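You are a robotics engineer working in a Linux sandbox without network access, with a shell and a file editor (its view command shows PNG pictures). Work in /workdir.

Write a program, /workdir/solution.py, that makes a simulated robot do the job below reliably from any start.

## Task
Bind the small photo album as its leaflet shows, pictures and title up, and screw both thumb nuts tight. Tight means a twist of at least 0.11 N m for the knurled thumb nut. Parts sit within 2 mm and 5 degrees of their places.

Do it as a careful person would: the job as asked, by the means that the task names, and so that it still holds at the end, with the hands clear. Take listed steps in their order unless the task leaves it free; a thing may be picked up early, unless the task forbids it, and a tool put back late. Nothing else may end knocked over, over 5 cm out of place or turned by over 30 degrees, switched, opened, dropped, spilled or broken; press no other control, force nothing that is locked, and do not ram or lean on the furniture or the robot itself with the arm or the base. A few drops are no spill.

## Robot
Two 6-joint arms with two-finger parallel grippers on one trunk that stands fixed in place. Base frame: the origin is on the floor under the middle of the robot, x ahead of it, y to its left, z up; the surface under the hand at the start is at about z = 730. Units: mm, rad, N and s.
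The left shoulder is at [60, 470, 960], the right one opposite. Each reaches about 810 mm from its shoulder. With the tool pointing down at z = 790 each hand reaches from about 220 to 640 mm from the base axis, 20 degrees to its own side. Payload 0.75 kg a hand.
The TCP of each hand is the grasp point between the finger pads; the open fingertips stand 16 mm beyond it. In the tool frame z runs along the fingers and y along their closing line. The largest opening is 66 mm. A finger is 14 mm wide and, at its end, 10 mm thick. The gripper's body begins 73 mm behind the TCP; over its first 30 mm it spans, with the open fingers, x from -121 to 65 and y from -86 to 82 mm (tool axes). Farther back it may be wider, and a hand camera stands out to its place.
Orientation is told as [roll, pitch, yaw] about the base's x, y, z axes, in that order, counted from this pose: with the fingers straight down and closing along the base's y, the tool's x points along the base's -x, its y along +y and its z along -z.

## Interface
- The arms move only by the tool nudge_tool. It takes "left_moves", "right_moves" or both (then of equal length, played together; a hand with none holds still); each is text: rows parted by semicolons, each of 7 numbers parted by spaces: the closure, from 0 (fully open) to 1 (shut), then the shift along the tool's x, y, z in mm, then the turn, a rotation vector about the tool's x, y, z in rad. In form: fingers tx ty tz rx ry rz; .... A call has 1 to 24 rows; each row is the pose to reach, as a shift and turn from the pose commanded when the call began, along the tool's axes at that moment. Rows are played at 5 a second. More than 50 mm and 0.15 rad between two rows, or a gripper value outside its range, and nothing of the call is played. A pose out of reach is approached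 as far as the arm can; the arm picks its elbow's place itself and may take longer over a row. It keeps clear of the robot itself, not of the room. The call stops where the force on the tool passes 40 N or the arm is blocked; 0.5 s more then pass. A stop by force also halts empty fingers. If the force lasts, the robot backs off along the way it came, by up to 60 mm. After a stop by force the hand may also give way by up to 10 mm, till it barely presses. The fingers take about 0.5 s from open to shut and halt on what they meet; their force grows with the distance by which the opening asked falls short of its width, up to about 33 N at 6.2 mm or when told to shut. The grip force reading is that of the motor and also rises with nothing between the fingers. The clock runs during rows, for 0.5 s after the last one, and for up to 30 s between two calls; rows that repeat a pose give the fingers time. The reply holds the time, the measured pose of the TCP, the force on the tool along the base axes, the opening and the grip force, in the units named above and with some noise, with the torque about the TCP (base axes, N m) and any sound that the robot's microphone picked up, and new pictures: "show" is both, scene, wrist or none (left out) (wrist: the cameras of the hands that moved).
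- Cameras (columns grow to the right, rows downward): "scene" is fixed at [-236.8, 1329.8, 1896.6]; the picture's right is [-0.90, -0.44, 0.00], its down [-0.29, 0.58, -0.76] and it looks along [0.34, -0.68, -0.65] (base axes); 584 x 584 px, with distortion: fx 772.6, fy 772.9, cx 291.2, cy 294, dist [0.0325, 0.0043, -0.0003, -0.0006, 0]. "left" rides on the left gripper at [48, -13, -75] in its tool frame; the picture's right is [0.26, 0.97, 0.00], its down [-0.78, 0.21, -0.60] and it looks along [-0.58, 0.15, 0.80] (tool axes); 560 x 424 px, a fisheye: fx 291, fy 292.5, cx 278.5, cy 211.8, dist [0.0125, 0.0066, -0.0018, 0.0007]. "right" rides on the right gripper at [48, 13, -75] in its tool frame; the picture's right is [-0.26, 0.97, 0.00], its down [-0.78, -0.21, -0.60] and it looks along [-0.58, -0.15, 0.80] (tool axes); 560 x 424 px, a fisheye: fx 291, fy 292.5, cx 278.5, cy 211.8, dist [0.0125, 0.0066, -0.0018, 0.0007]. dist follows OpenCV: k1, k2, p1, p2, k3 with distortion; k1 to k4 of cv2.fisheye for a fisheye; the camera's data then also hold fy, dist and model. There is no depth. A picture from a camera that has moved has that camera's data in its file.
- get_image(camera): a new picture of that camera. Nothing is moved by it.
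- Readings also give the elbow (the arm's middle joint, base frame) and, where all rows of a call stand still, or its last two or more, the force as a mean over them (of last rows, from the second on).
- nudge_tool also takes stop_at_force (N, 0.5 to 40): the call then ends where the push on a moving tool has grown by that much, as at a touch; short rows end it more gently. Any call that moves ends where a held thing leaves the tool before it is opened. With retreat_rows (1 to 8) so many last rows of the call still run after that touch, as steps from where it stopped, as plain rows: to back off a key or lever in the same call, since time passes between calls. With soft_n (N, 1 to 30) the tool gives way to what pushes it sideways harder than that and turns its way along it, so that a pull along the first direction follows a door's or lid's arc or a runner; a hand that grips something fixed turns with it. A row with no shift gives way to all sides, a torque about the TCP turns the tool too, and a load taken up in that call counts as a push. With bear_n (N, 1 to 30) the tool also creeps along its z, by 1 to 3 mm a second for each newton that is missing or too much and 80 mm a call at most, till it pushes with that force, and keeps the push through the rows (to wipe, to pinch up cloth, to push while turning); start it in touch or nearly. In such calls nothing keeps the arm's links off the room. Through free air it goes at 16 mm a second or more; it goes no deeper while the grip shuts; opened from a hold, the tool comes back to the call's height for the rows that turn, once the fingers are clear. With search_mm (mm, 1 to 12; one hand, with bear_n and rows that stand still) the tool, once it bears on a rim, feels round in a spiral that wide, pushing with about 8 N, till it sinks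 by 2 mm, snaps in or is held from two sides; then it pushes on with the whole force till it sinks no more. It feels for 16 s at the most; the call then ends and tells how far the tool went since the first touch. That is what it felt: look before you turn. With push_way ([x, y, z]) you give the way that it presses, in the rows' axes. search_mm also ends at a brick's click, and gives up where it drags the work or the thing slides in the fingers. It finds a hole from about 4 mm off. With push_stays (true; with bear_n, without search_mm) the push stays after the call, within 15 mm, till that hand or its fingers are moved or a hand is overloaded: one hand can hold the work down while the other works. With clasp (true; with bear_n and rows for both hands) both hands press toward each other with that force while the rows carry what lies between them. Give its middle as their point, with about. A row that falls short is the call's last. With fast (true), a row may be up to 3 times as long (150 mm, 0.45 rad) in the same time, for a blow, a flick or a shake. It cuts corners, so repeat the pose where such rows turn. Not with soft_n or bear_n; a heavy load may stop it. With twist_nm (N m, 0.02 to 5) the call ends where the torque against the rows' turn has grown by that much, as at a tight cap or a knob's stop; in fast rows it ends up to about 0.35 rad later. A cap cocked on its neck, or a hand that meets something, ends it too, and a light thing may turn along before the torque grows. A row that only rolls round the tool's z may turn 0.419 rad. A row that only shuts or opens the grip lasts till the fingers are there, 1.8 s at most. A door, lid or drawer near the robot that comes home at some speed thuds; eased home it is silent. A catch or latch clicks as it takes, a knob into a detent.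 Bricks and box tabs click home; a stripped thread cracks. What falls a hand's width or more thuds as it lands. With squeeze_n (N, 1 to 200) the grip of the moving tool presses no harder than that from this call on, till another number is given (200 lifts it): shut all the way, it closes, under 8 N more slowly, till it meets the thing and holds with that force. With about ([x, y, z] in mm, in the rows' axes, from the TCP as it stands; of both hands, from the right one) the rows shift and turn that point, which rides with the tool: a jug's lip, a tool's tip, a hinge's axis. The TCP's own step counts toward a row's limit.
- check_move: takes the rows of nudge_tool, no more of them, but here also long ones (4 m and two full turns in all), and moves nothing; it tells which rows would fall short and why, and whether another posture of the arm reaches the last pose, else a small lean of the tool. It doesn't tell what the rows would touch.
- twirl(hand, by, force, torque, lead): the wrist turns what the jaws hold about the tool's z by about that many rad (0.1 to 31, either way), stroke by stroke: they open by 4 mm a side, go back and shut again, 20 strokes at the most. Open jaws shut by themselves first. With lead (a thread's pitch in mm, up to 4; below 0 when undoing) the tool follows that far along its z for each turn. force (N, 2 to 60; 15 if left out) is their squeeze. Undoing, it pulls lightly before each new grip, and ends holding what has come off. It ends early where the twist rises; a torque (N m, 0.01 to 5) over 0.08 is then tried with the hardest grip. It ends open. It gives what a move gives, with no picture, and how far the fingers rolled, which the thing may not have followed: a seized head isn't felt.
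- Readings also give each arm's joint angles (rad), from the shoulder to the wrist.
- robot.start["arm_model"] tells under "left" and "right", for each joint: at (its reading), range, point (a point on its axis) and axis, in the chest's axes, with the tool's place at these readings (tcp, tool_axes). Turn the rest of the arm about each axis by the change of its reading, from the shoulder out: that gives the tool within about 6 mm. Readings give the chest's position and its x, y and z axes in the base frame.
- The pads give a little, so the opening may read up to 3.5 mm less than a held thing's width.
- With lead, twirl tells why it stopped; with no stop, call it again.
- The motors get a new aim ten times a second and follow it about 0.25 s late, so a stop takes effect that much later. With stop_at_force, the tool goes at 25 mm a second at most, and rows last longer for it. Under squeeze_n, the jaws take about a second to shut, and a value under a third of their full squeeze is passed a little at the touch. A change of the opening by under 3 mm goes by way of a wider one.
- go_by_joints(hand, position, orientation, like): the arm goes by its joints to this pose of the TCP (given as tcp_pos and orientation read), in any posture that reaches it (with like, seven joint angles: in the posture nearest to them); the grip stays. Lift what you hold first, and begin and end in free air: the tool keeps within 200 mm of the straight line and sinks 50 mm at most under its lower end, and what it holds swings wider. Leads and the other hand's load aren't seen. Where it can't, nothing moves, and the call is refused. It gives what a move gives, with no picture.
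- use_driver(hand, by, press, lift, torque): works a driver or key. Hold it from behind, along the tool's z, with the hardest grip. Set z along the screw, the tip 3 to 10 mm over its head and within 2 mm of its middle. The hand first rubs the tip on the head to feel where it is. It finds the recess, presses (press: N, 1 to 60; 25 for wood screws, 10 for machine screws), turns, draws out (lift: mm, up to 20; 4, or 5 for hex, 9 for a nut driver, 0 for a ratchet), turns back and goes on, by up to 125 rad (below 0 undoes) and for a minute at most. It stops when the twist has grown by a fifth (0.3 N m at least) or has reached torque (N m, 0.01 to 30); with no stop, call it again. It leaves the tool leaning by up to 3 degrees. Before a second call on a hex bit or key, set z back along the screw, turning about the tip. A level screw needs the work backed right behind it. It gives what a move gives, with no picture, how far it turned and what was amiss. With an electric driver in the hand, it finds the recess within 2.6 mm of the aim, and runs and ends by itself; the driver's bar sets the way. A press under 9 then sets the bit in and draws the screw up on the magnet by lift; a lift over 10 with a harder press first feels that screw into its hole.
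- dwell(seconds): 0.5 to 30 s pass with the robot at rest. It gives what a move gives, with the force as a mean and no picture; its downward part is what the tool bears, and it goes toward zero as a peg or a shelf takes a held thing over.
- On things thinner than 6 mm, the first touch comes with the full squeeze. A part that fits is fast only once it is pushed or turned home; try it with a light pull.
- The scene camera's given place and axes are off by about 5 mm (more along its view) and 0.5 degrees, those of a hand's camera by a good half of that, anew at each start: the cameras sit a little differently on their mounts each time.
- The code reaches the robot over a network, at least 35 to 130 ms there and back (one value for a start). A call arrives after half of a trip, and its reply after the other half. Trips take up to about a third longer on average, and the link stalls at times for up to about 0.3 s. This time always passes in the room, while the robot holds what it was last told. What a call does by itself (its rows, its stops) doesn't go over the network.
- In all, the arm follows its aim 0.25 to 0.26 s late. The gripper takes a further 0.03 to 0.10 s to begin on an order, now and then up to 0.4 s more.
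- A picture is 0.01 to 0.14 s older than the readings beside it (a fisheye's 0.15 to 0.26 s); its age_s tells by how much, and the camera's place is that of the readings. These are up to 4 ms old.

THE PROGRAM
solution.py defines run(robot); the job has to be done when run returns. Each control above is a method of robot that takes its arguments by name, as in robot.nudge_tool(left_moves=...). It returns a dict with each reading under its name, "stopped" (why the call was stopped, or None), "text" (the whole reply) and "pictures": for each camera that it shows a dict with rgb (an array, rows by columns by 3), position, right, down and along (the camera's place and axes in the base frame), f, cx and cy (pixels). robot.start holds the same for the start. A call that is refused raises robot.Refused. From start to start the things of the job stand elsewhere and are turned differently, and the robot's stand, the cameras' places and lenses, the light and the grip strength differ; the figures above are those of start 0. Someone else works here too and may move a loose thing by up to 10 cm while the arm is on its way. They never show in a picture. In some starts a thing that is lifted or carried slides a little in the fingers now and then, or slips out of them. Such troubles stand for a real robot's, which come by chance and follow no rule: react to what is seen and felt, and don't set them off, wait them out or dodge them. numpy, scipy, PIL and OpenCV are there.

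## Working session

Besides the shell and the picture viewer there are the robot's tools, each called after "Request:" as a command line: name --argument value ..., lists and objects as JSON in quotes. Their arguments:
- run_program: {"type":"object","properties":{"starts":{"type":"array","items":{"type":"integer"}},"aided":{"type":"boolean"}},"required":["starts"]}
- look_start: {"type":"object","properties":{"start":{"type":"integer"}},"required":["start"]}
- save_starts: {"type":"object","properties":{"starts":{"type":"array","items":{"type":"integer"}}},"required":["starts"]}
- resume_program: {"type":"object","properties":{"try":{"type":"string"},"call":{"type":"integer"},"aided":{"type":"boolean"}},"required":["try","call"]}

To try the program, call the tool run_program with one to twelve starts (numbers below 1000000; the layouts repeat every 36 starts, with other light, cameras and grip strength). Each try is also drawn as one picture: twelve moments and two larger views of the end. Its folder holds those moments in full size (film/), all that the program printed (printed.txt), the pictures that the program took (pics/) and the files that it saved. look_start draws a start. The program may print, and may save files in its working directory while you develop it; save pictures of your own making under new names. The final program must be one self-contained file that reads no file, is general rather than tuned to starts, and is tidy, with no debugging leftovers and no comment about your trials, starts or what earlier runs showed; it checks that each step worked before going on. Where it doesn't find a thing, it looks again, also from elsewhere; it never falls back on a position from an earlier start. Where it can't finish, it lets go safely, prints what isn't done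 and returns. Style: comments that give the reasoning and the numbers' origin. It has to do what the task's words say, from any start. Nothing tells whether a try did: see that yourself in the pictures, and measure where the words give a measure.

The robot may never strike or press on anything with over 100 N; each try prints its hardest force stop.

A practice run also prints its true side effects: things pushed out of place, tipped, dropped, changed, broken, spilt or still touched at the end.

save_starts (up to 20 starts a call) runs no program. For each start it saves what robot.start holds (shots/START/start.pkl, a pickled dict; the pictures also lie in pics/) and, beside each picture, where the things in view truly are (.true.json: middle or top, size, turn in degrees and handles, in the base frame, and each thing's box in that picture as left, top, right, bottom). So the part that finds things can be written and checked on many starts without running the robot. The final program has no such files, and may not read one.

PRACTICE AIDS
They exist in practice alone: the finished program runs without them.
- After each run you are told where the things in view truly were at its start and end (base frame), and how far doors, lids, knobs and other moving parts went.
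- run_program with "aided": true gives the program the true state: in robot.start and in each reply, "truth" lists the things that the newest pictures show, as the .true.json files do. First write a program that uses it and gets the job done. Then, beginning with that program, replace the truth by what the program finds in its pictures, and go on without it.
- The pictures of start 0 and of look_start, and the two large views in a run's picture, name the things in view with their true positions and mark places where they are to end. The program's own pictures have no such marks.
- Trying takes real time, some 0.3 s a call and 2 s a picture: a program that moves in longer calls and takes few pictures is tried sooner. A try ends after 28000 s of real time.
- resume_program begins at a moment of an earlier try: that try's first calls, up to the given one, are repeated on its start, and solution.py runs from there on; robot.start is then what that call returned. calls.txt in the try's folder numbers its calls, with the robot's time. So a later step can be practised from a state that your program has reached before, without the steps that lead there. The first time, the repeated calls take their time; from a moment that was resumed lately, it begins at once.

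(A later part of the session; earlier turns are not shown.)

Request:
run_program --starts '[163,164,168,171,172,176,177,200,204,207,208,212]' --aided true

```text
start 163: the program ran to its end; ended at 335 s after 141 calls; force stops 0; side effects: none; picture: runs/032_start163/film.png
truly, at the start (base frame, mm): blue album page middle [496.0, 29.0, 748.0], turned 8.0 degrees; album spacer middle [308.0, 202.0, 747.0], turned -78.0 degrees; orange album page middle [329.0, -236.0, 740.0], turned 166.0 degrees; album spacer middle [325.0, 278.0, 759.0], turned -61.0 degrees; yellow album page middle [399.0, 243.0, 745.0], turned 8.0 degrees; album spacer middle [433.0, 119.0, 741.0], turned 27.0 degrees; green album page middle [511.0, -139.0, 748.0], turned 178.0 degrees; album spacer middle [495.0, 127.0, 747.0], turned 27.0 degrees; album front cover middle [548.0, -49.0, 748.0], turned 3.0 degrees; knurled thumb nut middle [276.0, -15.0, 737.0], turned 103.0 degrees; knurled thumb nut middle [312.0, -266.0, 737.0], turned -109.0 degrees; spacer rest middle [373.0, 216.0, 738.0], turned 12.0 degrees; album back cover middle [335.0, -50.0, 762.0], turned -90.0 degrees; pink mailer right inner wall middle [369.0, 368.0, 731.0], turned to -0.0 degrees (shut 90.0, open 0.0); page rest middle [548.0, -49.0, 738.0], turned -87.0 degrees; pink mailer right wall top middle [369.0, 398.0, 731.0], turned to -0.0 degrees (shut 90.0, open 0.0)
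truly, at the end (base frame, mm): blue album page middle [495.0, 32.0, 748.0], turned 5.0 degrees; album spacer middle [308.0, 203.0, 747.0], turned -78.0 degrees; orange album page middle [329.0, -236.0, 740.0], turned 166.0 degrees; album spacer middle [481.0, -79.0, 754.0], turned 128.0 degrees; yellow album page middle [401.0, -55.0, 752.0], turned -163.0 degrees; green album page middle [511.0, -139.0, 748.0], turned 178.0 degrees; album front cover middle [548.0, -49.0, 748.0], turned 4.0 degrees; knurled thumb nut middle [276.0, -15.0, 737.0], turned 103.0 degrees; knurled thumb nut middle [312.0, -266.0, 737.0], turned -109.0 degrees; pink mailer middle [369.0, 545.0, 731.0], turned -90.0 degrees; pink mailer front wall middle [293.0, 545.0, 731.0], turned to 0.0 degrees (shut 90.0, open 0.0); pink mailer right front ear middle [294.0, 439.0, 731.0], turned to -0.0 degrees (shut 90.0, open 0.0); pink mailer right outer wall middle [369.0, 429.0, 731.0], turned to -0.0 degrees (shut 90.0, open 0.0); pink mailer right wall top middle [369.0, 398.0, 731.0], turned to -0.0 degrees (shut 90.0, open 0.0); pink mailer back wall middle [446.0, 545.0, 731.0], turned to -0.0 degrees (shut 90.0, open 0.0); pink mailer right back ear middle [444.0, 439.0, 731.0], turned to 0.0 degrees (shut 90.0, open 0.0)
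truly, parts that move: pink mailer right inner wall turns from 90 (shut) to 0 (open) degrees: -0 at the start, -0 to -0 on the way, -0 at the end; pink mailer right wall top turns from 90 (shut) to 0 (open) degrees: -0 at the start, -0 to -0 on the way, -0 at the end; pink mailer right front ear turns from 90 (shut) to 0 (open) degrees: -0 at the start, -0 to -0 on the way, -0 at the end; pink mailer right outer wall turns from 90 (shut) to 0 (open) degrees: -0 at the start, -0 to -0 on the way, -0 at the end; pink mailer right back ear turns from 90 (shut) to 0 (open) degrees: 0 at the start, 0 to 0 on the way, 0 at the end; pink mailer right lid wing turns from 90 (shut) to 0 (open) degrees: 0 at the start, 0 to 0 on the way, 0 at the end; pink mailer back wall turns from 90 (shut) to 0 (open) degrees: -0 at the start, -0 to -0 on the way, -0 at the end; pink mailer front wall turns from 90 (shut) to 0 (open) degrees: 0 at the start, 0 to 0 on the way, 0 at the end
setbacks 2 calls 136 cpu 54
The last setback was that the arm was out of reach.
Not done: the yellow page isn't on the posts; the spacer isn't on the posts; the orange page isn't on the posts; the spacer isn't on the posts; the yellow page isn't on the posts; the spacer isn't on the posts; the green page isn't on the posts; the spacer isn't on the posts; the front cover isn't on the posts; a thumb nut isn't tight; a thumb nut isn't tight.

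start 164: the program ran to its end; ended at 233 s after 94 calls; force stops 0; side effects: none; picture: runs/032_start164/film.png
truly, at the start (base frame, mm): blue album page middle [308.0, 224.0, 747.0], turned -87.0 degrees; album spacer middle [523.0, 62.0, 747.0], turned 171.0 degrees; orange album page middle [531.0, -198.0, 748.0], turned 30.0 degrees; album spacer middle [357.0, 282.0, 747.0], turned -88.0 degrees; yellow album page middle [477.0, 293.0, 746.0], turned 70.0 degrees; album spacer middle [401.0, 283.0, 747.0], turned -88.0 degrees; green album page middle [566.0, -88.0, 748.0], turned 4.0 degrees; album spacer middle [506.0, 340.0, 742.0], turned 7.0 degrees; album front cover middle [560.0, 1.0, 748.0], turned 4.0 degrees; knurled thumb nut middle [323.0, -136.0, 737.0], turned -153.0 degrees; knurled thumb nut middle [344.0, -193.0, 737.0], turned -137.0 degrees; spacer rest middle [379.0, 282.0, 738.0], turned 2.0 degrees; album back cover middle [385.0, 0.0, 762.0], turned -90.0 degrees; pink mailer right inner wall middle [420.0, 418.0, 731.0], turned to -0.0 degrees (shut 90.0, open 0.0); page rest middle [560.0, 1.0, 738.0], turned -86.0 degrees; pink mailer right wall top middle [420.0, 448.0, 731.0], turned to -0.0 degrees (shut 90.0, open 0.0)
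truly, at the end (base frame, mm): blue album page middle [307.0, 224.0, 747.0], turned -87.0 degrees; album spacer middle [523.0, 62.0, 747.0], turned 171.0 degrees; orange album page middle [531.0, -198.0, 748.0], turned 30.0 degrees; album spacer middle [357.0, 282.0, 747.0], turned -88.0 degrees; yellow album page middle [389.0, 33.0, 768.0], turned 12.0 degrees; album spacer middle [401.0, 283.0, 747.0], turned -88.0 degrees; green album page middle [566.0, -88.0, 748.0], turned 4.0 degrees; album spacer middle [438.0, 54.0, 784.0], turned 78.0 degrees; album front cover middle [560.0, 1.0, 748.0], turned 4.0 degrees; knurled thumb nut middle [323.0, -136.0, 737.0], turned -153.0 degrees; knurled thumb nut middle [344.0, -193.0, 737.0], turned -137.0 degrees; pink mailer right front ear middle [344.0, 489.0, 731.0], turned to -0.0 degrees (shut 90.0, open 0.0); pink mailer right outer wall middle [420.0, 479.0, 731.0], turned to -0.0 degrees (shut 90.0, open 0.0); pink mailer front wall middle [343.0, 595.0, 731.0], turned to 0.0 degrees (shut 90.0, open 0.0); pink mailer right wall top middle [420.0, 448.0, 731.0], turned to -0.0 degrees (shut 90.0, open 0.0); pink mailer right inner wall middle [420.0, 418.0, 731.0], turned to -0.0 degrees (shut 90.0, open 0.0)
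truly, parts that move: pink mailer right inner wall turns from 90 (shut) to 0 (open) degrees: -0 at the start, -0 to -0 on the way, -0 at the end; pink mailer right wall top turns from 90 (shut) to 0 (open) degrees: -0 at the start, -0 to -0 on the way, -0 at the end; pink mailer right outer wall turns from 90 (shut) to 0 (open) degrees: -0 at the start, -0 to -0 on the way, -0 at the end; pink mailer right front ear turns from 90 (shut) to 0 (open) degrees: -0 at the start, -0 to -0 on the way, -0 at the end; pink mailer right back ear turns from 90 (shut) to 0 (open) degrees: 0 at the start, 0 to 0 on the way, 0 at the end; pink mailer right lid wing turns from 90 (shut) to 0 (open) degrees: 0 at the start, 0 to 0 on the way, 0 at the end; pink mailer front wall turns from 90 (shut) to 0 (open) degrees: 0 at the start, 0 to 0 on the way, 0 at the end
setbacks 1 calls 90 cpu 40
The last setback was that the arm was out of reach.
Not done: the yellow page isn't on the posts; the spacer isn't on the posts; the orange page isn't on the posts; the spacer isn't on the posts; the yellow page isn't on the posts; the spacer isn't on the posts; the green page isn't on the posts; the spacer isn't on the posts; the front cover isn't on the posts; a thumb nut isn't tight; a thumb nut isn't tight.

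start 168: the program ran to its end; ended at 332 s after 147 calls; force stops 0; side effects: none; picture: runs/032_start168/film.png
truly, at the start (base frame, mm): blue album page middle [529.0, 238.0, 744.0], turned 90.0 degrees; album spacer middle [278.0, 476.0, 743.0], turned -93.0 degrees; orange album page middle [397.0, -82.0, 741.0], turned 3.0 degrees; album spacer middle [311.0, 395.0, 747.0], turned -96.0 degrees; yellow album page middle [420.0, 431.0, 750.0], turned 159.0 degrees; album spacer middle [521.0, 297.0, 748.0], turned -20.0 degrees; green album page middle [525.0, 18.0, 748.0], turned -2.0 degrees; album spacer middle [398.0, 386.0, 747.0], turned -96.0 degrees; album front cover middle [527.0, 107.0, 748.0], turned -2.0 degrees; knurled thumb nut middle [631.0, -107.0, 737.0], turned -145.0 degrees; knurled thumb nut middle [299.0, -127.0, 738.0], turned -31.0 degrees; spacer rest middle [332.0, 392.0, 738.0], turned -6.0 degrees; album back cover middle [335.0, 100.0, 762.0], turned -90.0 degrees; pink mailer right inner wall middle [370.0, 518.0, 731.0], turned to -0.0 degrees (shut 90.0, open 0.0); page rest middle [527.0, 107.0, 738.0], turned -92.0 degrees; pink mailer right wall top middle [370.0, 548.0, 731.0], turned to -0.0 degrees (shut 90.0, open 0.0)
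truly, at the end (base frame, mm): blue album page middle [457.0, 56.0, 752.0], turned 166.0 degrees; album spacer middle [278.0, 476.0, 743.0], turned -93.0 degrees; orange album page middle [396.0, -83.0, 741.0], turned 2.0 degrees; album spacer middle [311.0, 395.0, 747.0], turned -96.0 degrees; yellow album page middle [420.0, 431.0, 750.0], turned 160.0 degrees; album spacer middle [401.0, 77.0, 749.0], turned -84.0 degrees; green album page middle [515.0, 19.0, 748.0], turned 2.0 degrees; album spacer middle [398.0, 386.0, 747.0], turned -96.0 degrees; album front cover middle [512.0, 107.0, 748.0], turned 2.0 degrees; knurled thumb nut middle [631.0, -107.0, 737.0], turned -145.0 degrees; knurled thumb nut middle [299.0, -127.0, 738.0], turned -31.0 degrees; pink mailer right inner wall middle [370.0, 518.0, 731.0], turned to -0.0 degrees (shut 90.0, open 0.0); pink mailer right wall top middle [370.0, 548.0, 731.0], turned to -0.0 degrees (shut 90.0, open 0.0); pink mailer right outer wall middle [370.0, 579.0, 731.0], turned to -0.0 degrees (shut 90.0, open 0.0); pink mailer right front ear middle [294.0, 589.0, 731.0], turned to -0.0 degrees (shut 90.0, open 0.0); spacer rest middle [332.0, 392.0, 738.0], turned -6.0 degrees
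truly, parts that move: pink mailer right inner wall turns from 90 (shut) to 0 (open) degrees: -0 at the start, -0 to -0 on the way, -0 at the end; pink mailer right wall top turns from 90 (shut) to 0 (open) degrees: -0 at the start, -0 to -0 on the way, -0 at the end; pink mailer right front ear turns from 90 (shut) to 0 (open) degrees: -0 at the start, -0 to -0 on the way, -0 at the end; pink mailer right outer wall turns from 90 (shut) to 0 (open) degrees: -0 at the start, -0 to -0 on the way, -0 at the end; pink mailer right back ear turns from 90 (shut) to 0 (open) degrees: 0 at the start, 0 to 0 on the way, 0 at the end
setbacks 3 calls 143 cpu 57
The last setback was that the arm was out of reach.
Not done: the blue page isn't on the posts; the spacer isn't on the posts; the orange page isn't on the posts; the spacer isn't on the posts; the yellow page isn't on the posts; the spacer isn't on the posts; the green page isn't on the posts; the spacer isn't on the posts; the front cover isn't on the posts; a thumb nut isn't tight; a thumb nut isn't tight.

start 171: the program ran to its end; ended at 550 s after 267 calls; force stops 0; side effects: none; picture: runs/032_start171/film.png
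truly, at the start (base frame, mm): blue album page middle [318.0, 204.0, 750.0], turned 15.0 degrees; album spacer middle [263.0, 211.0, 749.0], turned 53.0 degrees; orange album page middle [431.0, -227.0, 742.0], turned 167.0 degrees; album spacer middle [336.0, 99.0, 731.0], turned 156.0 degrees; yellow album page middle [530.0, 246.0, 742.0], turned -66.0 degrees; album spacer middle [371.0, 196.0, 747.0], turned -101.0 degrees; green album page middle [537.0, -99.0, 748.0], turned 0.0 degrees; album spacer middle [404.0, 183.0, 747.0], turned -111.0 degrees; album front cover middle [538.0, -10.0, 748.0], turned 0.0 degrees; knurled thumb nut middle [395.0, -264.0, 738.0], turned -15.0 degrees; knurled thumb nut middle [265.0, -78.0, 737.0], turned -114.0 degrees; spacer rest middle [343.0, 207.0, 738.0], turned -21.0 degrees; pink mailer right inner wall middle [370.0, 368.0, 731.0], turned to -0.0 degrees (shut 90.0, open 0.0); album back cover middle [335.0, -50.0, 762.0], turned -90.0 degrees; pink mailer right wall top middle [370.0, 398.0, 731.0], turned to -0.0 degrees (shut 90.0, open 0.0); pink mailer right outer wall middle [370.0, 429.0, 731.0], turned to -0.0 degrees (shut 90.0, open 0.0)
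truly, at the end (base frame, mm): blue album page middle [335.0, -50.0, 750.0], turned -90.0 degrees; album spacer middle [338.0, 205.0, 747.0], turned -96.0 degrees; orange album page middle [431.0, -227.0, 742.0], turned 167.0 degrees; album spacer middle [336.0, 99.0, 731.0], turned 156.0 degrees; yellow album page middle [530.0, 246.0, 742.0], turned -66.0 degrees; album spacer middle [371.0, 196.0, 747.0], turned -101.0 degrees; green album page middle [537.0, -99.0, 748.0], turned 0.0 degrees; album spacer middle [357.0, -50.0, 751.0], turned -90.0 degrees; album front cover middle [538.0, -10.0, 748.0], turned 0.0 degrees; knurled thumb nut middle [395.0, -264.0, 738.0], turned -15.0 degrees; knurled thumb nut middle [265.0, -78.0, 737.0], turned -114.0 degrees; pink mailer right inner wall middle [370.0, 368.0, 731.0], turned to -0.0 degrees (shut 90.0, open 0.0); spacer rest middle [343.0, 206.0, 738.0], turned -21.0 degrees
truly, parts that move: pink mailer right inner wall turns from 90 (shut) to 0 (open) degrees: -0 at the start, -0 to -0 on the way, -0 at the end; pink mailer right wall top turns from 90 (shut) to 0 (open) degrees: -0 at the start, -0 to -0 on the way, -0 at the end; pink mailer right outer wall turns from 90 (shut) to 0 (open) degrees: -0 at the start, -0 to -0 on the way, -0 at the end; pink mailer right front ear turns from 90 (shut) to 0 (open) degrees: -0 at the start, -0 to -0 on the way, -0 at the end; pink mailer right back ear turns from 90 (shut) to 0 (open) degrees: 0 at the start, 0 to 0 on the way, 0 at the end; pink mailer right lid wing turns from 90 (shut) to 0 (open) degrees: 0 at the start, 0 to 0 on the way, 0 at the end; pink mailer back wall turns from 90 (shut) to 0 (open) degrees: -0 at the start, -0 to -0 on the way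, -0 at the end; pink mailer front wall turns from 90 (shut) to 0 (open) degrees: 0 at the start, 0 to 0 on the way, 0 at the end
setbacks 2 calls 264 cpu 76
The last setback was that the arm was stopped in row 1 (left hand): the held thing left the tool; the commanded pose is now the measured one.
Not done: the orange page isn't on the posts; the spacer isn't on the posts; the yellow page isn't on the posts; the spacer isn't on the posts; the green page isn't on the posts; the spacer isn't on the posts; the front cover isn't on the posts; a thumb nut isn't tight; a thumb nut isn't tight.

start 172: the program ran to its end; ended at 825 s after 152 calls; force stops 0; side effects: none; picture: runs/032_start172/film.png
truly, at the start (base frame, mm): blue album page middle [491.0, 194.0, 748.0], turned -4.0 degrees; album spacer middle [301.0, 306.0, 745.0], turned 102.0 degrees; orange album page middle [474.0, -73.0, 748.0], turned -4.0 degrees; album spacer middle [442.0, 470.0, 736.0], turned 106.0 degrees; yellow album page middle [400.0, 432.0, 751.0], turned 143.0 degrees; album spacer middle [544.0, 355.0, 741.0], turned -112.0 degrees; green album page middle [480.0, 16.0, 748.0], turned -4.0 degrees; album spacer middle [398.0, 386.0, 751.0], turned -81.0 degrees; album front cover middle [486.0, 105.0, 748.0], turned -4.0 degrees; knurled thumb nut middle [363.0, 203.0, 737.0], turned -146.0 degrees; knurled thumb nut middle [211.0, 18.0, 737.0], turned -101.0 degrees; album back cover middle [285.0, 100.0, 762.0], turned -90.0 degrees; page rest middle [486.0, 105.0, 738.0], turned -94.0 degrees; spacer rest middle [332.0, 376.0, 738.0], turned 9.0 degrees; pink mailer right inner wall middle [320.0, 518.0, 731.0], turned to -0.0 degrees (shut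 90.0, open 0.0); pink mailer right wall top middle [320.0, 548.0, 731.0], turned to -0.0 degrees (shut 90.0, open 0.0)
truly, at the end (base frame, mm): blue album page middle [491.0, 194.0, 748.0], turned -4.0 degrees; album spacer middle [301.0, 306.0, 745.0], turned 102.0 degrees; orange album page middle [474.0, -73.0, 748.0], turned -4.0 degrees; album spacer middle [359.0, 28.0, 737.0], turned -91.0 degrees; yellow album page middle [429.0, 134.0, 753.0], turned -115.0 degrees; album spacer middle [544.0, 355.0, 741.0], turned -112.0 degrees; green album page middle [480.0, 16.0, 748.0], turned -4.0 degrees; album spacer middle [399.0, 386.0, 747.0], turned -80.0 degrees; album front cover middle [486.0, 105.0, 748.0], turned -4.0 degrees; knurled thumb nut middle [363.0, 203.0, 737.0], turned -146.0 degrees; knurled thumb nut middle [211.0, 18.0, 737.0], turned -101.0 degrees; page rest middle [486.0, 105.0, 738.0], turned -94.0 degrees; album back cover middle [285.0, 100.0, 762.0], turned -90.0 degrees; album leaflet middle [730.0, 115.0, 863.0], turned -82.0 degrees; spacer rest middle [332.0, 376.0, 738.0], turned 9.0 degrees
truly, parts that move: pink mailer right inner wall turns from 90 (shut) to 0 (open) degrees: -0 at the start, -0 to -0 on the way, -0 at the end; pink mailer right wall top turns from 90 (shut) to 0 (open) degrees: -0 at the start, -0 to -0 on the way, -0 at the end; pink mailer right outer wall turns from 90 (shut) to 0 (open) degrees: -0 at the start, -0 to -0 on the way, -0 at the end; pink mailer right back ear turns from 90 (shut) to 0 (open) degrees: 0 at the start, 0 to 0 on the way, 0 at the end
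setbacks 1 calls 134 cpu 39
The last setback was that the arm was stopped in row 9 (left hand): the held thing left the tool; the commanded pose is now the measured one.
Not done: the yellow page isn't on the posts; the spacer isn't on the posts; the orange page isn't on the posts; the spacer isn't on the posts; the yellow page isn't on the posts; the spacer isn't on the posts; the green page isn't on the posts; the spacer isn't on the posts; the front cover isn't on the posts; a thumb nut isn't tight; a thumb nut isn't tight.

start 176: the program ran to its end; ended at 1409 s after 209 calls; force stops 0; side effects: none; picture: runs/032_start176/film.png
truly, at the start (base frame, mm): blue album page middle [575.0, 245.0, 746.0], turned 85.0 degrees; album spacer middle [327.0, 199.0, 747.0], turned -86.0 degrees; orange album page middle [551.0, -129.0, 748.0], turned 15.0 degrees; album spacer middle [304.0, 124.0, 731.0], turned -81.0 degrees; yellow album page middle [450.0, 242.0, 751.0], turned 131.0 degrees; album spacer middle [436.0, 163.0, 747.0], turned -89.0 degrees; green album page middle [568.0, -39.0, 748.0], turned 3.0 degrees; album spacer middle [419.0, 217.0, 752.0], turned 89.0 degrees; album front cover middle [563.0, 50.0, 748.0], turned 3.0 degrees; knurled thumb nut middle [390.0, -223.0, 737.0], turned -87.0 degrees; knurled thumb nut middle [437.0, -281.0, 737.0], turned -166.0 degrees; album back cover middle [385.0, -50.0, 762.0], turned -90.0 degrees; spacer rest middle [393.0, 203.0, 738.0], turned 4.0 degrees; pink mailer right inner wall middle [419.0, 368.0, 731.0], turned to -0.0 degrees (shut 90.0, open 0.0); page rest middle [563.0, 50.0, 738.0], turned -87.0 degrees; pink mailer right wall top middle [419.0, 398.0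, 731.0], turned to -0.0 degrees (shut 90.0, open 0.0)
truly, at the end (base frame, mm): blue album page middle [575.0, 245.0, 746.0], turned 85.0 degrees; album spacer middle [327.0, 199.0, 747.0], turned -86.0 degrees; orange album page middle [551.0, -130.0, 748.0], turned 15.0 degrees; album spacer middle [304.0, 124.0, 731.0], turned -81.0 degrees; yellow album page middle [403.0, 307.0, 743.0], turned -114.0 degrees; album spacer middle [436.0, 163.0, 747.0], turned -88.0 degrees; green album page middle [568.0, -39.0, 748.0], turned 3.0 degrees; album spacer middle [526.0, -228.0, 731.0], turned -2.0 degrees; album front cover middle [563.0, 50.0, 748.0], turned 3.0 degrees; knurled thumb nut middle [390.0, -223.0, 737.0], turned -87.0 degrees; knurled thumb nut middle [437.0, -281.0, 737.0], turned -166.0 degrees; pink mailer front wall middle [343.0, 547.0, 732.0], turned to 0.1 degrees (shut 90.0, open 0.0); pink mailer right front ear middle [343.0, 441.0, 732.0], turned to -0.0 degrees (shut 90.0, open 0.0); pink mailer middle [419.0, 546.0, 732.0], turned -90.0 degrees; pink mailer right outer wall middle [418.0, 430.0, 732.0], turned to -0.0 degrees (shut 90.0, open 0.0); pink mailer right wall top middle [418.0, 400.0, 731.0], turned to -0.0 degrees (shut 90.0, open 0.0)
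truly, parts that move: pink mailer right inner wall turns from 90 (shut) to 0 (open) degrees: -0 at the start, -0 to 0.1 on the way, 0 at the end; pink mailer right wall top turns from 90 (shut) to 0 (open) degrees: -0 at the start, -0 to -0 on the way, -0 at the end; pink mailer right front ear turns from 90 (shut) to 0 (open) degrees: -0 at the start, -0 to -0 on the way, -0 at the end; pink mailer right outer wall turns from 90 (shut) to 0 (open) degrees: -0 at the start, -0.1 to -0 on the way, -0 at the end; pink mailer right back ear turns from 90 (shut) to 0 (open) degrees: 0 at the start, 0 to 0 on the way, -0 at the end; pink mailer right lid wing turns from 90 (shut) to 0 (open) degrees: 0 at the start, 0 to 0 on the way, 0 at the end; pink mailer front wall turns from 90 (shut) to 0 (open) degrees: 0 at the start, 0 to 0.1 on the way, 0.1 at the end
setbacks 1 calls 193 cpu 43
The last setback was that the left hand can't reach [532. 186. 770.].
Not done: the yellow page isn't on the posts; the spacer isn't on the posts; the orange page isn't on the posts; the spacer isn't on the posts; the yellow page isn't on the posts; the spacer isn't on the posts; the green page isn't on the posts; the spacer isn't on the posts; the front cover isn't on the posts; a thumb nut isn't tight; a thumb nut isn't tight.

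start 177: the program ran to its end; ended at 268 s after 104 calls; force stops 0; side effects: none; picture: runs/032_start177/film.png
truly, at the start (base frame, mm): blue album page middle [534.0, 104.0, 748.0], turned 1.0 degrees; album spacer middle [269.0, 338.0, 731.0], turned -84.0 degrees; orange album page middle [538.0, -163.0, 748.0], turned 1.0 degrees; album spacer middle [347.0, 305.0, 755.0], turned -91.0 degrees; yellow album page middle [382.0, 240.0, 750.0], turned 35.0 degrees; album spacer middle [350.0, 149.0, 731.0], turned -157.0 degrees; green album page middle [536.0, -74.0, 748.0], turned 1.0 degrees; album spacer middle [430.0, 277.0, 747.0], turned -84.0 degrees; album front cover middle [535.0, 15.0, 748.0], turned 1.0 degrees; knurled thumb nut middle [276.0, -128.0, 737.0], turned 26.0 degrees; knurled thumb nut middle [401.0, -106.0, 737.0], turned -126.0 degrees; album back cover middle [335.0, 0.0, 762.0], turned -90.0 degrees; spacer rest middle [364.0, 270.0, 738.0], turned 6.0 degrees; page rest middle [535.0, 15.0, 738.0], turned -89.0 degrees; pink mailer right inner wall middle [370.0, 418.0, 731.0], turned to -0.0 degrees (shut 90.0, open 0.0); pink mailer right wall top middle [370.0, 448.0, 731.0], turned to -0.0 degrees (shut 90.0, open 0.0)
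truly, at the end (base frame, mm): blue album page middle [534.0, 104.0, 748.0], turned 1.0 degrees; album spacer middle [269.0, 338.0, 731.0], turned -84.0 degrees; orange album page middle [538.0, -163.0, 748.0], turned 1.0 degrees; album spacer middle [397.0, -121.0, 757.0], turned 35.0 degrees; yellow album page middle [429.0, -53.0, 753.0], turned 159.0 degrees; album spacer middle [350.0, 149.0, 731.0], turned -157.0 degrees; green album page middle [536.0, -74.0, 748.0], turned 1.0 degrees; album spacer middle [430.0, 277.0, 747.0], turned -84.0 degrees; album front cover middle [535.0, 15.0, 748.0], turned 1.0 degrees; knurled thumb nut middle [276.0, -128.0, 737.0], turned 26.0 degrees; knurled thumb nut middle [401.0, -106.0, 737.0], turned -126.0 degrees; pink mailer right front ear middle [294.0, 489.0, 731.0], turned to -0.0 degrees (shut 90.0, open 0.0); pink mailer right outer wall middle [370.0, 479.0, 731.0], turned to -0.0 degrees (shut 90.0, open 0.0); pink mailer right wall top middle [370.0, 448.0, 731.0], turned to -0.0 degrees (shut 90.0, open 0.0); pink mailer front wall middle [293.0, 595.0, 731.0], turned to 0.0 degrees (shut 90.0, open 0.0); pink mailer right inner wall middle [370.0, 418.0, 731.0], turned to -0.0 degrees (shut 90.0, open 0.0)
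truly, parts that move: pink mailer right inner wall turns from 90 (shut) to 0 (open) degrees: -0 at the start, -0 to -0 on the way, -0 at the end; pink mailer right wall top turns from 90 (shut) to 0 (open) degrees: -0 at the start, -0 to -0 on the way, -0 at the end; pink mailer right front ear turns from 90 (shut) to 0 (open) degrees: -0 at the start, -0 to -0 on the way, -0 at the end; pink mailer right outer wall turns from 90 (shut) to 0 (open) degrees: -0 at the start, -0 to -0 on the way, -0 at the end; pink mailer right back ear turns from 90 (shut) to 0 (open) degrees: 0 at the start, 0 to 0 on the way, 0 at the end; pink mailer right lid wing turns from 90 (shut) to 0 (open) degrees: 0 at the start, 0 to 0 on the way, 0 at the end; pink mailer front wall turns from 90 (shut) to 0 (open) degrees: 0 at the start, 0 to 0 on the way, 0 at the end
setbacks 1 calls 99 cpu 50
The last setback was that the arm was out of reach.
Not done: the yellow page isn't on the posts; the spacer isn't on the posts; the orange page isn't on the posts; the spacer isn't on the posts; the yellow page isn't on the posts; the spacer isn't on the posts; the green page isn't on the posts; the spacer isn't on the posts; the front cover isn't on the posts; a thumb nut isn't tight; a thumb nut isn't tight.

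start 200: the program ran to its end; ended at 267 s after 103 calls; force stops 0; side effects: none; picture: runs/032_start200/film.png
truly, at the start (base frame, mm): blue album page middle [308.0, 224.0, 747.0], turned -87.0 degrees; album spacer middle [523.0, 62.0, 747.0], turned 171.0 degrees; orange album page middle [531.0, -198.0, 748.0], turned 30.0 degrees; album spacer middle [357.0, 282.0, 747.0], turned -88.0 degrees; yellow album page middle [477.0, 293.0, 746.0], turned 70.0 degrees; album spacer middle [401.0, 283.0, 747.0], turned -88.0 degrees; green album page middle [566.0, -88.0, 748.0], turned 4.0 degrees; album spacer middle [506.0, 340.0, 742.0], turned 7.0 degrees; album front cover middle [560.0, 1.0, 748.0], turned 4.0 degrees; knurled thumb nut middle [323.0, -136.0, 737.0], turned -153.0 degrees; knurled thumb nut middle [344.0, -193.0, 737.0], turned -137.0 degrees; spacer rest middle [379.0, 282.0, 738.0], turned 2.0 degrees; album back cover middle [385.0, 0.0, 762.0], turned -90.0 degrees; pink mailer right inner wall middle [420.0, 418.0, 731.0], turned to -0.0 degrees (shut 90.0, open 0.0); page rest middle [560.0, 1.0, 738.0], turned -86.0 degrees; pink mailer right wall top middle [420.0, 448.0, 731.0], turned to -0.0 degrees (shut 90.0, open 0.0)
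truly, at the end (base frame, mm): blue album page middle [307.0, 224.0, 747.0], turned -87.0 degrees; album spacer middle [522.0, 61.0, 748.0], turned 171.0 degrees; orange album page middle [531.0, -198.0, 748.0], turned 30.0 degrees; album spacer middle [357.0, 282.0, 747.0], turned -88.0 degrees; yellow album page middle [397.0, 20.0, 750.0], turned 16.0 degrees; album spacer middle [401.0, 283.0, 747.0], turned -88.0 degrees; green album page middle [566.0, -88.0, 748.0], turned 4.0 degrees; album spacer middle [446.0, 46.0, 750.0], turned 79.0 degrees; album front cover middle [560.0, 1.0, 748.0], turned 4.0 degrees; knurled thumb nut middle [323.0, -136.0, 737.0], turned -153.0 degrees; knurled thumb nut middle [344.0, -193.0, 737.0], turned -137.0 degrees; pink mailer right outer wall middle [420.0, 479.0, 731.0], turned to -0.0 degrees (shut 90.0, open 0.0); pink mailer right wall top middle [420.0, 448.0, 731.0], turned to -0.0 degrees (shut 90.0, open 0.0); pink mailer right inner wall middle [420.0, 418.0, 731.0], turned to -0.0 degrees (shut 90.0, open 0.0); pink mailer right back ear middle [495.0, 489.0, 731.0], turned to 0.0 degrees (shut 90.0, open 0.0); pink mailer back wall middle [496.0, 595.0, 731.0], turned to -0.0 degrees (shut 90.0, open 0.0)
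truly, parts that move: pink mailer right inner wall turns from 90 (shut) to 0 (open) degrees: -0 at the start, -0 to -0 on the way, -0 at the end; pink mailer right wall top turns from 90 (shut) to 0 (open) degrees: -0 at the start, -0 to -0 on the way, -0 at the end; pink mailer right front ear turns from 90 (shut) to 0 (open) degrees: -0 at the start, -0 to -0 on the way, -0 at the end; pink mailer right outer wall turns from 90 (shut) to 0 (open) degrees: -0 at the start, -0 to -0 on the way, -0 at the end; pink mailer right back ear turns from 90 (shut) to 0 (open) degrees: 0 at the start, 0 to 0 on the way, 0 at the end; pink mailer right lid wing turns from 90 (shut) to 0 (open) degrees: 0 at the start, 0 to 0 on the way, 0 at the end; pink mailer front wall turns from 90 (shut) to 0 (open) degrees: 0 at the start, 0 to 0 on the way, 0 at the end; pink mailer back wall turns from 90 (shut) to 0 (open) degrees: -0 at the start, -0 to -0 on the way, -0 at the end
setbacks 1 calls 99 cpu 51
The last setback was that the arm was out of reach.
Not done: the yellow page isn't on the posts; the spacer isn't on the posts; the orange page isn't on the posts; the spacer isn't on the posts; the yellow page isn't on the posts; the spacer isn't on the posts; the green page isn't on the posts; the spacer isn't on the posts; the front cover isn't on the posts; a thumb nut isn't tight; a thumb nut isn't tight.

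start 204: the program ran to its end; ended at 1038 s after 204 calls; force stops 0; side effects: none; picture: runs/032_start204/film.png
truly, at the start (base frame, mm): blue album page middle [529.0, 238.0, 744.0], turned 90.0 degrees; album spacer middle [278.0, 476.0, 743.0], turned -93.0 degrees; orange album page middle [397.0, -82.0, 741.0], turned 3.0 degrees; album spacer middle [311.0, 395.0, 747.0], turned -96.0 degrees; yellow album page middle [420.0, 431.0, 750.0], turned 159.0 degrees; album spacer middle [521.0, 297.0, 748.0], turned -20.0 degrees; green album page middle [525.0, 18.0, 748.0], turned -2.0 degrees; album spacer middle [398.0, 386.0, 747.0], turned -96.0 degrees; album front cover middle [527.0, 107.0, 748.0], turned -2.0 degrees; knurled thumb nut middle [631.0, -107.0, 737.0], turned -145.0 degrees; knurled thumb nut middle [299.0, -127.0, 738.0], turned -31.0 degrees; album back cover middle [335.0, 100.0, 762.0], turned -90.0 degrees; page rest middle [527.0, 107.0, 738.0], turned -92.0 degrees; spacer rest middle [332.0, 392.0, 738.0], turned -6.0 degrees; pink mailer right inner wall middle [370.0, 518.0, 731.0], turned to -0.0 degrees (shut 90.0, open 0.0)
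truly, at the end (base frame, mm): blue album page middle [449.0, 31.0, 753.0], turned 150.0 degrees; album spacer middle [278.0, 476.0, 743.0], turned -93.0 degrees; orange album page middle [397.0, -83.0, 741.0], turned 2.0 degrees; album spacer middle [311.0, 395.0, 747.0], turned -96.0 degrees; yellow album page middle [420.0, 431.0, 750.0], turned 160.0 degrees; album spacer middle [268.0, 65.0, 742.0], turned -22.0 degrees; green album page middle [520.0, 18.0, 748.0], turned 0.0 degrees; album spacer middle [398.0, 386.0, 747.0], turned -96.0 degrees; album front cover middle [521.0, 106.0, 748.0], turned 0.0 degrees; knurled thumb nut middle [631.0, -107.0, 737.0], turned -145.0 degrees; knurled thumb nut middle [299.0, -127.0, 738.0], turned -31.0 degrees; pink mailer right inner wall middle [370.0, 518.0, 731.0], turned to -0.0 degrees (shut 90.0, open 0.0); pink mailer right wall top middle [370.0, 548.0, 731.0], turned to -0.0 degrees (shut 90.0, open 0.0); pink mailer right outer wall middle [370.0, 579.0, 731.0], turned to -0.0 degrees (shut 90.0, open 0.0); pink mailer right front ear middle [294.0, 589.0, 731.0], turned to -0.0 degrees (shut 90.0, open 0.0); spacer rest middle [332.0, 392.0, 738.0], turned -6.0 degrees
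truly, parts that move: pink mailer right inner wall turns from 90 (shut) to 0 (open) degrees: -0 at the start, -0 to -0 on the way, -0 at the end; pink mailer right wall top turns from 90 (shut) to 0 (open) degrees: -0 at the start, -0 to -0 on the way, -0 at the end; pink mailer right front ear turns from 90 (shut) to 0 (open) degrees: -0 at the start, -0 to -0 on the way, -0 at the end; pink mailer right outer wall turns from 90 (shut) to 0 (open) degrees: -0 at the start, -0 to -0 on the way, -0 at the end; pink mailer right back ear turns from 90 (shut) to 0 (open) degrees: 0 at the start, 0 to 0 on the way, 0 at the end
setbacks 3 calls 200 cpu 59
The last setback was that the left hand missed its grip on a page and its spacer.
Not done: the blue page isn't on the posts; the spacer isn't on the posts; the orange page isn't on the posts; the spacer isn't on the posts; the yellow page isn't on the posts; the spacer isn't on the posts; the green page isn't on the posts; the spacer isn't on the posts; the front cover isn't on the posts; a thumb nut isn't tight; a thumb nut isn't tight.

start 207: the program ran to its end; ended at 241 s after 98 calls; force stops 0; side effects: none; picture: runs/032_start207/film.png
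truly, at the start (base frame, mm): blue album page middle [318.0, 204.0, 750.0], turned 15.0 degrees; album spacer middle [263.0, 211.0, 749.0], turned 53.0 degrees; orange album page middle [431.0, -227.0, 742.0], turned 167.0 degrees; album spacer middle [336.0, 99.0, 731.0], turned 156.0 degrees; yellow album page middle [530.0, 246.0, 742.0], turned -66.0 degrees; album spacer middle [371.0, 196.0, 747.0], turned -101.0 degrees; green album page middle [537.0, -99.0, 748.0], turned 0.0 degrees; album spacer middle [404.0, 183.0, 747.0], turned -111.0 degrees; album front cover middle [538.0, -10.0, 748.0], turned 0.0 degrees; knurled thumb nut middle [395.0, -264.0, 738.0], turned -15.0 degrees; knurled thumb nut middle [265.0, -78.0, 737.0], turned -114.0 degrees; album back cover middle [335.0, -50.0, 762.0], turned -90.0 degrees; spacer rest middle [343.0, 207.0, 738.0], turned -21.0 degrees; pink mailer right inner wall middle [370.0, 368.0, 731.0], turned to -0.0 degrees (shut 90.0, open 0.0); page rest middle [538.0, -10.0, 738.0], turned -90.0 degrees; pink mailer right wall top middle [370.0, 398.0, 731.0], turned to -0.0 degrees (shut 90.0, open 0.0)
truly, at the end (base frame, mm): blue album page middle [216.0, -42.0, 48.0], turned 99.0 degrees; album spacer middle [246.0, -89.0, 48.0], turned 61.0 degrees; orange album page middle [431.0, -227.0, 742.0], turned 167.0 degrees; album spacer middle [336.0, 99.0, 731.0], turned 156.0 degrees; yellow album page middle [530.0, 246.0, 742.0], turned -66.0 degrees; album spacer middle [371.0, 197.0, 747.0], turned -101.0 degrees; green album page middle [537.0, -99.0, 748.0], turned 0.0 degrees; album spacer middle [404.0, 183.0, 747.0], turned -111.0 degrees; album front cover middle [538.0, -10.0, 748.0],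 turned 0.0 degrees; knurled thumb nut middle [395.0, -264.0, 738.0], turned -15.0 degrees; knurled thumb nut middle [265.0, -78.0, 737.0], turned -114.0 degrees; pink mailer middle [370.0, 545.0, 731.0], turned -90.0 degrees; pink mailer front wall middle [293.0, 545.0, 731.0], turned to 0.0 degrees (shut 90.0, open 0.0); pink mailer right front ear middle [294.0, 439.0, 731.0], turned to -0.0 degrees (shut 90.0, open 0.0); pink mailer right outer wall middle [370.0, 429.0, 731.0], turned to -0.0 degrees (shut 90.0, open 0.0); pink mailer right wall top middle [370.0, 398.0, 731.0], turned to -0.0 degrees (shut 90.0, open 0.0)
truly, parts that move: pink mailer right inner wall turns from 90 (shut) to 0 (open) degrees: -0 at the start, -0 to -0 on the way, -0 at the end; pink mailer right wall top turns from 90 (shut) to 0 (open) degrees: -0 at the start, -0 to -0 on the way, -0 at the end; pink mailer right front ear turns from 90 (shut) to 0 (open) degrees: -0 at the start, -0 to -0 on the way, -0 at the end; pink mailer right outer wall turns from 90 (shut) to 0 (open) degrees: -0 at the start, -0 to -0 on the way, -0 at the end; pink mailer right back ear turns from 90 (shut) to 0 (open) degrees: 0 at the start, 0 to 0 on the way, 0 at the end; pink mailer right lid wing turns from 90 (shut) to 0 (open) degrees: 0 at the start, 0 to 0 on the way, 0 at the end; pink mailer back wall turns from 90 (shut) to 0 (open) degrees: -0 at the start, -0 to -0 on the way, -0 at the end; pink mailer front wall turns from 90 (shut) to 0 (open) degrees: 0 at the start, 0 to 0 on the way, 0 at the end
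setbacks 1 calls 94 cpu 34
The last setback was that the arm was out of reach.
Not done: the blue page isn't on the posts; the spacer isn't on the posts; the orange page isn't on the posts; the spacer isn't on the posts; the yellow page isn't on the posts; the spacer isn't on the posts; the green page isn't on the posts; the spacer isn't on the posts; the front cover isn't on the posts; a thumb nut isn't tight; a thumb nut isn't tight.

start 208: the program ran to its end; ended at 934 s after 154 calls; force stops 0; side effects: none; picture: runs/032_start208/film.png
truly, at the start (base frame, mm): blue album page middle [491.0, 194.0, 748.0], turned -4.0 degrees; album spacer middle [301.0, 306.0, 745.0], turned 102.0 degrees; orange album page middle [474.0, -73.0, 748.0], turned -4.0 degrees; album spacer middle [442.0, 470.0, 736.0], turned 106.0 degrees; yellow album page middle [400.0, 432.0, 751.0], turned 143.0 degrees; album spacer middle [544.0, 355.0, 741.0], turned -112.0 degrees; green album page middle [480.0, 16.0, 748.0], turned -4.0 degrees; album spacer middle [398.0, 386.0, 751.0], turned -81.0 degrees; album front cover middle [486.0, 105.0, 748.0], turned -4.0 degrees; knurled thumb nut middle [363.0, 203.0, 737.0], turned -146.0 degrees; knurled thumb nut middle [211.0, 18.0, 737.0], turned -101.0 degrees; spacer rest middle [332.0, 376.0, 738.0], turned 9.0 degrees; album back cover middle [285.0, 100.0, 762.0], turned -90.0 degrees; page rest middle [486.0, 105.0, 738.0], turned -94.0 degrees; pink mailer right inner wall middle [320.0, 518.0, 731.0], turned to -0.0 degrees (shut 90.0, open 0.0); pink mailer right wall top middle [320.0, 548.0, 731.0], turned to -0.0 degrees (shut 90.0, open 0.0)
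truly, at the end (base frame, mm): blue album page middle [491.0, 194.0, 748.0], turned -4.0 degrees; album spacer middle [301.0, 306.0, 745.0], turned 102.0 degrees; orange album page middle [474.0, -73.0, 748.0], turned -4.0 degrees; album spacer middle [310.0, -37.0, 737.0], turned -178.0 degrees; yellow album page middle [570.0, -33.0, 752.0], turned 41.0 degrees; album spacer middle [544.0, 355.0, 741.0], turned -112.0 degrees; green album page middle [480.0, 17.0, 748.0], turned -3.0 degrees; album spacer middle [398.0, 386.0, 747.0], turned -81.0 degrees; album front cover middle [486.0, 105.0, 748.0], turned -4.0 degrees; knurled thumb nut middle [363.0, 203.0, 737.0], turned -146.0 degrees; pink mailer right inner wall middle [320.0, 518.0, 731.0], turned to -0.0 degrees (shut 90.0, open 0.0); pink mailer right wall top middle [320.0, 548.0, 731.0], turned to -0.0 degrees (shut 90.0, open 0.0); pink mailer right outer wall middle [320.0, 579.0, 731.0], turned to -0.0 degrees (shut 90.0, open 0.0); pink mailer right back ear middle [395.0, 589.0, 731.0], turned to 0.0 degrees (shut 90.0, open 0.0); pink mailer right front ear middle [244.0, 589.0, 731.0], turned to -0.0 degrees (shut 90.0, open 0.0); spacer rest middle [332.0, 376.0, 738.0], turned 9.0 degrees
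truly, parts that move: pink mailer right inner wall turns from 90 (shut) to 0 (open) degrees: -0 at the start, -0 to -0 on the way, -0 at the end; pink mailer right wall top turns from 90 (shut) to 0 (open) degrees: -0 at the start, -0 to -0 on the way, -0 at the end; pink mailer right outer wall turns from 90 (shut) to 0 (open) degrees: -0 at the start, -0 to -0 on the way, -0 at the end; pink mailer right back ear turns from 90 (shut) to 0 (open) degrees: 0 at the start, 0 to 0 on the way, 0 at the end; pink mailer right lid wing turns from 90 (shut) to 0 (open) degrees: 0 at the start, 0 to 0 on the way, 0 at the end; pink mailer right front ear turns from 90 (shut) to 0 (open) degrees: -0 at the start, -0 to -0 on the way, -0 at the end
setbacks 1 calls 150 cpu 48
The last setback was that the arm was stopped in row 1 (left hand): the held thing left the tool; the commanded pose is now the measured one.
Not done: the yellow page isn't on the posts; the spacer isn't on the posts; the orange page isn't on the posts; the spacer isn't on the posts; the yellow page isn't on the posts; the spacer isn't on the posts; the green page isn't on the posts; the spacer isn't on the posts; the front cover isn't on the posts; a thumb nut isn't tight; a thumb nut isn't tight.

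start 212: the program ran to its end; ended at 1109 s after 220 calls; force stops 0; side effects: none; picture: runs/032_start212/film.png
truly, at the start (base frame, mm): blue album page middle [575.0, 245.0, 746.0], turned 85.0 degrees; album spacer middle [327.0, 199.0, 747.0], turned -86.0 degrees; orange album page middle [551.0, -129.0, 748.0], turned 15.0 degrees; album spacer middle [304.0, 124.0, 731.0], turned -81.0 degrees; yellow album page middle [450.0, 242.0, 751.0], turned 131.0 degrees; album spacer middle [436.0, 163.0, 747.0], turned -89.0 degrees; green album page middle [568.0, -39.0, 748.0], turned 3.0 degrees; album spacer middle [419.0, 217.0, 752.0], turned 89.0 degrees; album front cover middle [563.0, 50.0, 748.0], turned 3.0 degrees; knurled thumb nut middle [390.0, -223.0, 737.0], turned -87.0 degrees; knurled thumb nut middle [437.0, -281.0, 737.0], turned -166.0 degrees; album back cover middle [385.0, -50.0, 762.0], turned -90.0 degrees; spacer rest middle [393.0, 203.0, 738.0], turned 4.0 degrees; page rest middle [563.0, 50.0, 738.0], turned -87.0 degrees
truly, at the end (base frame, mm): 
truly, parts that move: pink mailer right front ear turns from 90 (shut) to 0 (open) degrees: -0 at the start, -0 to -0 on the way, -0 at the end; pink mailer right inner wall turns from 90 (shut) to 0 (open) degrees: -0 at the start, -0 to -0 on the way, -0 at the end; pink mailer right wall top turns from 90 (shut) to 0 (open) degrees: -0 at the start, -0 to -0 on the way, -0 at the end; pink mailer right outer wall turns from 90 (shut) to 0 (open) degrees: -0 at the start, -0 to -0 on the way, -0 at the end; pink mailer right back ear turns from 90 (shut) to 0 (open) degrees: 0 at the start, 0 to 0 on the way, 0 at the end; pink mailer right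 lid wing turns from 90 (shut) to 0 (open) degrees: 0 at the start, 0 to 0 on the way, 0 at the end; pink mailer front wall turns from 90 (shut) to 0 (open) degrees: 0 at the start, 0 to 0 on the way, 0 at the end; pink mailer left front ear turns from 90 (shut) to 0 (open) degrees: -0 at the start, -0 to -0 on the way, -0 at the end
setbacks 1 calls 216 cpu 54
The last setback was that the spacer isn't to be seen in the fingers.
Not done: the yellow page isn't on the posts; the spacer isn't on the posts; the orange page isn't on the posts; the spacer isn't on the posts; the yellow page isn't on the posts; the spacer isn't on the posts; the green page isn't on the posts; the spacer isn't on the posts; the front cover isn't on the posts; a thumb nut isn't tight; a thumb nut isn't tight.
```

```bash
cd /workdir; for k in 163 164 177 200 207; do echo == $k; sed -n '/WEDGE/,$p' runs/032_start$k/say.txt | grep -v "trim\|scene:" | cut -c1-210; done
```

```text
== 163
[62 41s] WEDGE yellow page [-67.8  46.8   3.5   1.3  -1.1 109.6] (-68, 45, -70) True
[63 41s] PLAN Grasp yellow page left cost 7.0 at [397.5 243.6 742.3  14.6   0.6   8.5] n274 off 15 tilt 4 ask -3 lift 5.9 
[69 43s]   anew Grasp yellow page left cost 6.5 at [398.  243.7 743.2  15.1   0.5   8.4] n219 off 15 tilt 4 ask -3 lift 5.4 
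[73 43s]   down [ 0.8 -1.1 -0.5  0.5 -0.2 -0.3]
[75 43s]   closed 57.3 [ 0.6 -1.8 -0.7  0.8 -0.2 -0.4]
[77 44s]   hold [ 0.7  0.4  0.6 -1.4 -0.1 -0. ] n91 0.55 57.3
[77 44s]   rider? spacer up 46 0.50 down 22 0.21
[78 45s] SETBACK the hands can't both reach the page that has a spacer stuck in it
[80 46s]   lay down [399.1 234.  746.    0.   -0.  117. ]
[84 46s]   hold [-0.3 -0.1  0.4  0.1  0.2  0.1] n100 0.61 57.3
[99 49s] PLAN Grasp yellow page left cost 4.1 at [399.6 234.2 746.5  -2.2   0.3 117.1] n258 off 15 tilt 5 ask 0 lift 0.0 
[105 51s]   anew Grasp yellow page left cost 4.2 at [399.4 234.3 746.4  -0.4   0.2 117. ] n242 off 15 tilt 5 ask 0 lift 0.0 
[111 51s]   down [-0.6 -0.2 -0.  -0.7 -0.4 -0.1]
[113 51s]   closed 56.9 [-0.4 -0.  -0.2 -0.8 -0.3 -0.2]
[115 51s]   hold [ 0.3  0.2  0.1  0.7  0.2 -0.1] n97 0.61 56.9
[115 51s]   rider? spacer up 26 0.32 down 16 0.14
[116 53s]   parting [384.   -2.  914.1  90.   30.  180. ] [-68.3  47.4   2.2  15.3   1.4 -70.1] way [0. 1. 0.] 45 force 0.65 H [-12.   0.] B [-70.73  53.95]
[119 53s]   hold [ 1.4  0.5 -1.6  0.7 -0.9 -0.3] n94 0.57 56.9
[128 54s]   taken spacer [-1.   0.2 -0.8 -0.1 -0.3  0.7] 13.9 24.0
[133 54s]    ! nudge_tool None ['heard: thud']
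[136 54s] SETBACK the arm was out of reach
== 164
[54 34s] WEDGE yellow page [ 54.4 -12.2  -0.    3.1   1.4 -63.4] (54, -11, -63) True
[55 34s] PLAN Grasp yellow page left cost 4.1 at [472.  292.8 742.7   5.3   2.6  69.9] n291 off 5 tilt -3 ask -0 lift 0.0 
[61 37s]   anew Grasp yellow page left cost 4.1 at [472.3 292.8 742.7   6.1   2.7  69.9] n227 off 5 tilt -3 ask -0 lift 0.0 
[65 37s]   down [ 0.   0.2 -1.3  0.1 -0.1 -0.2]
[67 37s]   closed 56.8 [ 0.   1.1 -1.  -0.1 -0.1 -0.2]
[69 37s]   hold [0.2 0.  0.7 2.2 0.1 0. ] n87 0.60 56.8
[69 37s]   rider? spacer up 27 0.47 down 0 0.00
[70 40s]   parting [388.5  -2.  895.3 -90.  -30.   -0. ] [ 54.5 -11.5   0.7  -1.2   0.8 -63.1] way [ 0.87 -0.5   0.  ] 75 force 0.64 H [-6.  0.] B [ 76.66 -55.21]
[73 40s]   hold [ 0.2  0.2 -0.8  0.3 -0.2 -0.1] n86 0.59 56.8
[82 40s]   taken spacer [-3.7 -0.5 -1.3 -0.1 -0.7 -0.2] 14.1 33.3
[90 40s] SETBACK the arm was out of reach
== 177
[61 42s] WEDGE yellow page [ 8.4 73.1  4.7  1.1 -3.4 54.2] (9, 73, 54) False
[63 42s] PLAN Grasp yellow page left cost 5.0 at [387.1 235.5 748.2   0.2  -1.5  34.2] n386 off 55 tilt -9 ask 0 lift 0.0 
[69 46s]   anew Grasp yellow page left cost 5.2 at [387.5 235.4 749.   -1.   -1.4  34.1] n277 off 55 tilt -9 ask 0 lift 0.0 
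[73 46s]   down [ 0.1  1.3  0.4 -0.1  0.3  0. ]
[75 46s]   closed 57.0 [ 0.2  1.6  0.5 -0.3  0.3  0.2]
[77 46s]   hold [ 0.5 -0.8  0.3  0.9  0.2 -0.9] n100 0.62 57.0
[77 46s]   rider? spacer up 22 0.52 down 1 0.02
[77 46s]   rider? spacer up 0 0.00 down 24 0.25
[78 49s]   parting [415.9  -2.  895.3  90.   60.  180. ] [ 8.3 73.4  6.   1.4 -4.2 54.3] way [0.26 0.97 0.  ] 9 force 0.65 H [-60.   0.] B [ 0.14 62.01]
[81 49s]   hold [ 0.4  0.1 -0.5  0.1 -0.1 -0.1] n89 0.55 57.0
[90 49s]   taken spacer [ 0.1  0.3  0.3 -0.2 -0.  -0.1] 14.0 32.9
[99 50s] SETBACK the arm was out of reach
== 200
[61 46s] WEDGE yellow page [ 54.3 -11.9  -0.9   1.    2.3 -63.5] (54, -11, -63) True
[62 47s] PLAN Grasp yellow page left cost 4.1 at [472.5 292.5 742.5   4.1   2.3  69.8] n293 off 5 tilt -2 ask -0 lift 0.0 
[68 49s]   anew Grasp yellow page left cost 4.2 at [472.8 292.7 742.8   6.9   2.8  69.9] n239 off 5 tilt -3 ask -3 lift 0.0 
[74 49s]   down [ 1.3 -0.1  0.4 -0.   1.  -0.6]
[76 49s]   closed 56.9 [ 1.1 -0.1 -0.2 -0.2  1.  -0.4]
[78 49s]   hold [ 0.8  0.1  0.5  0.7 -0.1 -0.2] n87 0.59 56.9
[78 49s]   rider? spacer up 26 0.45 down 0 0.00
[79 51s]   parting [388.4  -2.  895.2 -90.  -30.   -0. ] [ 54.6 -11.7   1.7 -12.5  -0.3 -63.4] way [ 0.71 -0.71  0.  ] 102 force 0.65 H [0. 0.] B [ 76.59 -55.52]
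[82 51s]   hold [ 1.   0.2 -2.4 -0.4  1.6  0.1] n84 0.57 56.9
[91 51s]   taken spacer [-0.7 -0.4 -0.3  0.2 -0.4 -0.2] 14.3 33.3
[99 51s] SETBACK the arm was out of reach
== 207
[55 28s] WEDGE blue page [-51.6  21.6   1.1  -2.8  -0.6  37.6] (-51, 21, 38) False
[56 28s] PLAN Grasp blue page left cost 5.2 at [315.1 204.4 747.8  -0.3  -1.1  15.3] n447 off 35 tilt 9 ask 0 lift 3.8 
[63 31s]   anew Grasp blue page left cost 5.0 at [315.4 203.3 747.   -0.7  -1.3  15.3] n301 off 35 tilt 9 ask 0 lift 3.0 
[69 31s]   down [ 0.8 -0.1 -0.  -0.1  0.6  0.2]
[71 31s]   closed 56.9 [ 1.1  0.5 -0.6 -0.3  0.7  0.2]
[73 31s]   hold [ 0.3 -0.3  0.1  0.5 -0.1  0.2] n127 0.75 56.9
[73 31s]   rider? spacer up 16 0.21 down 46 0.62
[73 31s]   rider? spacer up 30 0.42 down 0 0.00
[73 32s]   rider? spacer up 6 0.08 down 29 0.28
[74 33s]   parting [360.4  -2.  909.1  90.   15.  180. ] [-51.8  22.5   1.9 -11.2  -0.6  37.6] way [0.71 0.71 0.  ] 63 force 0.36 H [30.  0.] B [ 3.64 65.23]
[77 34s]   hold [ 0.1  0.  -1.8 -0.5 -2.1 -0. ] n125 0.74 56.9
[86 34s]   taken spacer [ 1.1 -3.1  0.6  0.9 -0.1  0.4] 13.6 32.9
[91 34s]    ! nudge_tool None ['heard: thud, thud']
[92 34s]    ! nudge_tool None ['heard: thud']
[94 34s] SETBACK the arm was out of reach
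```

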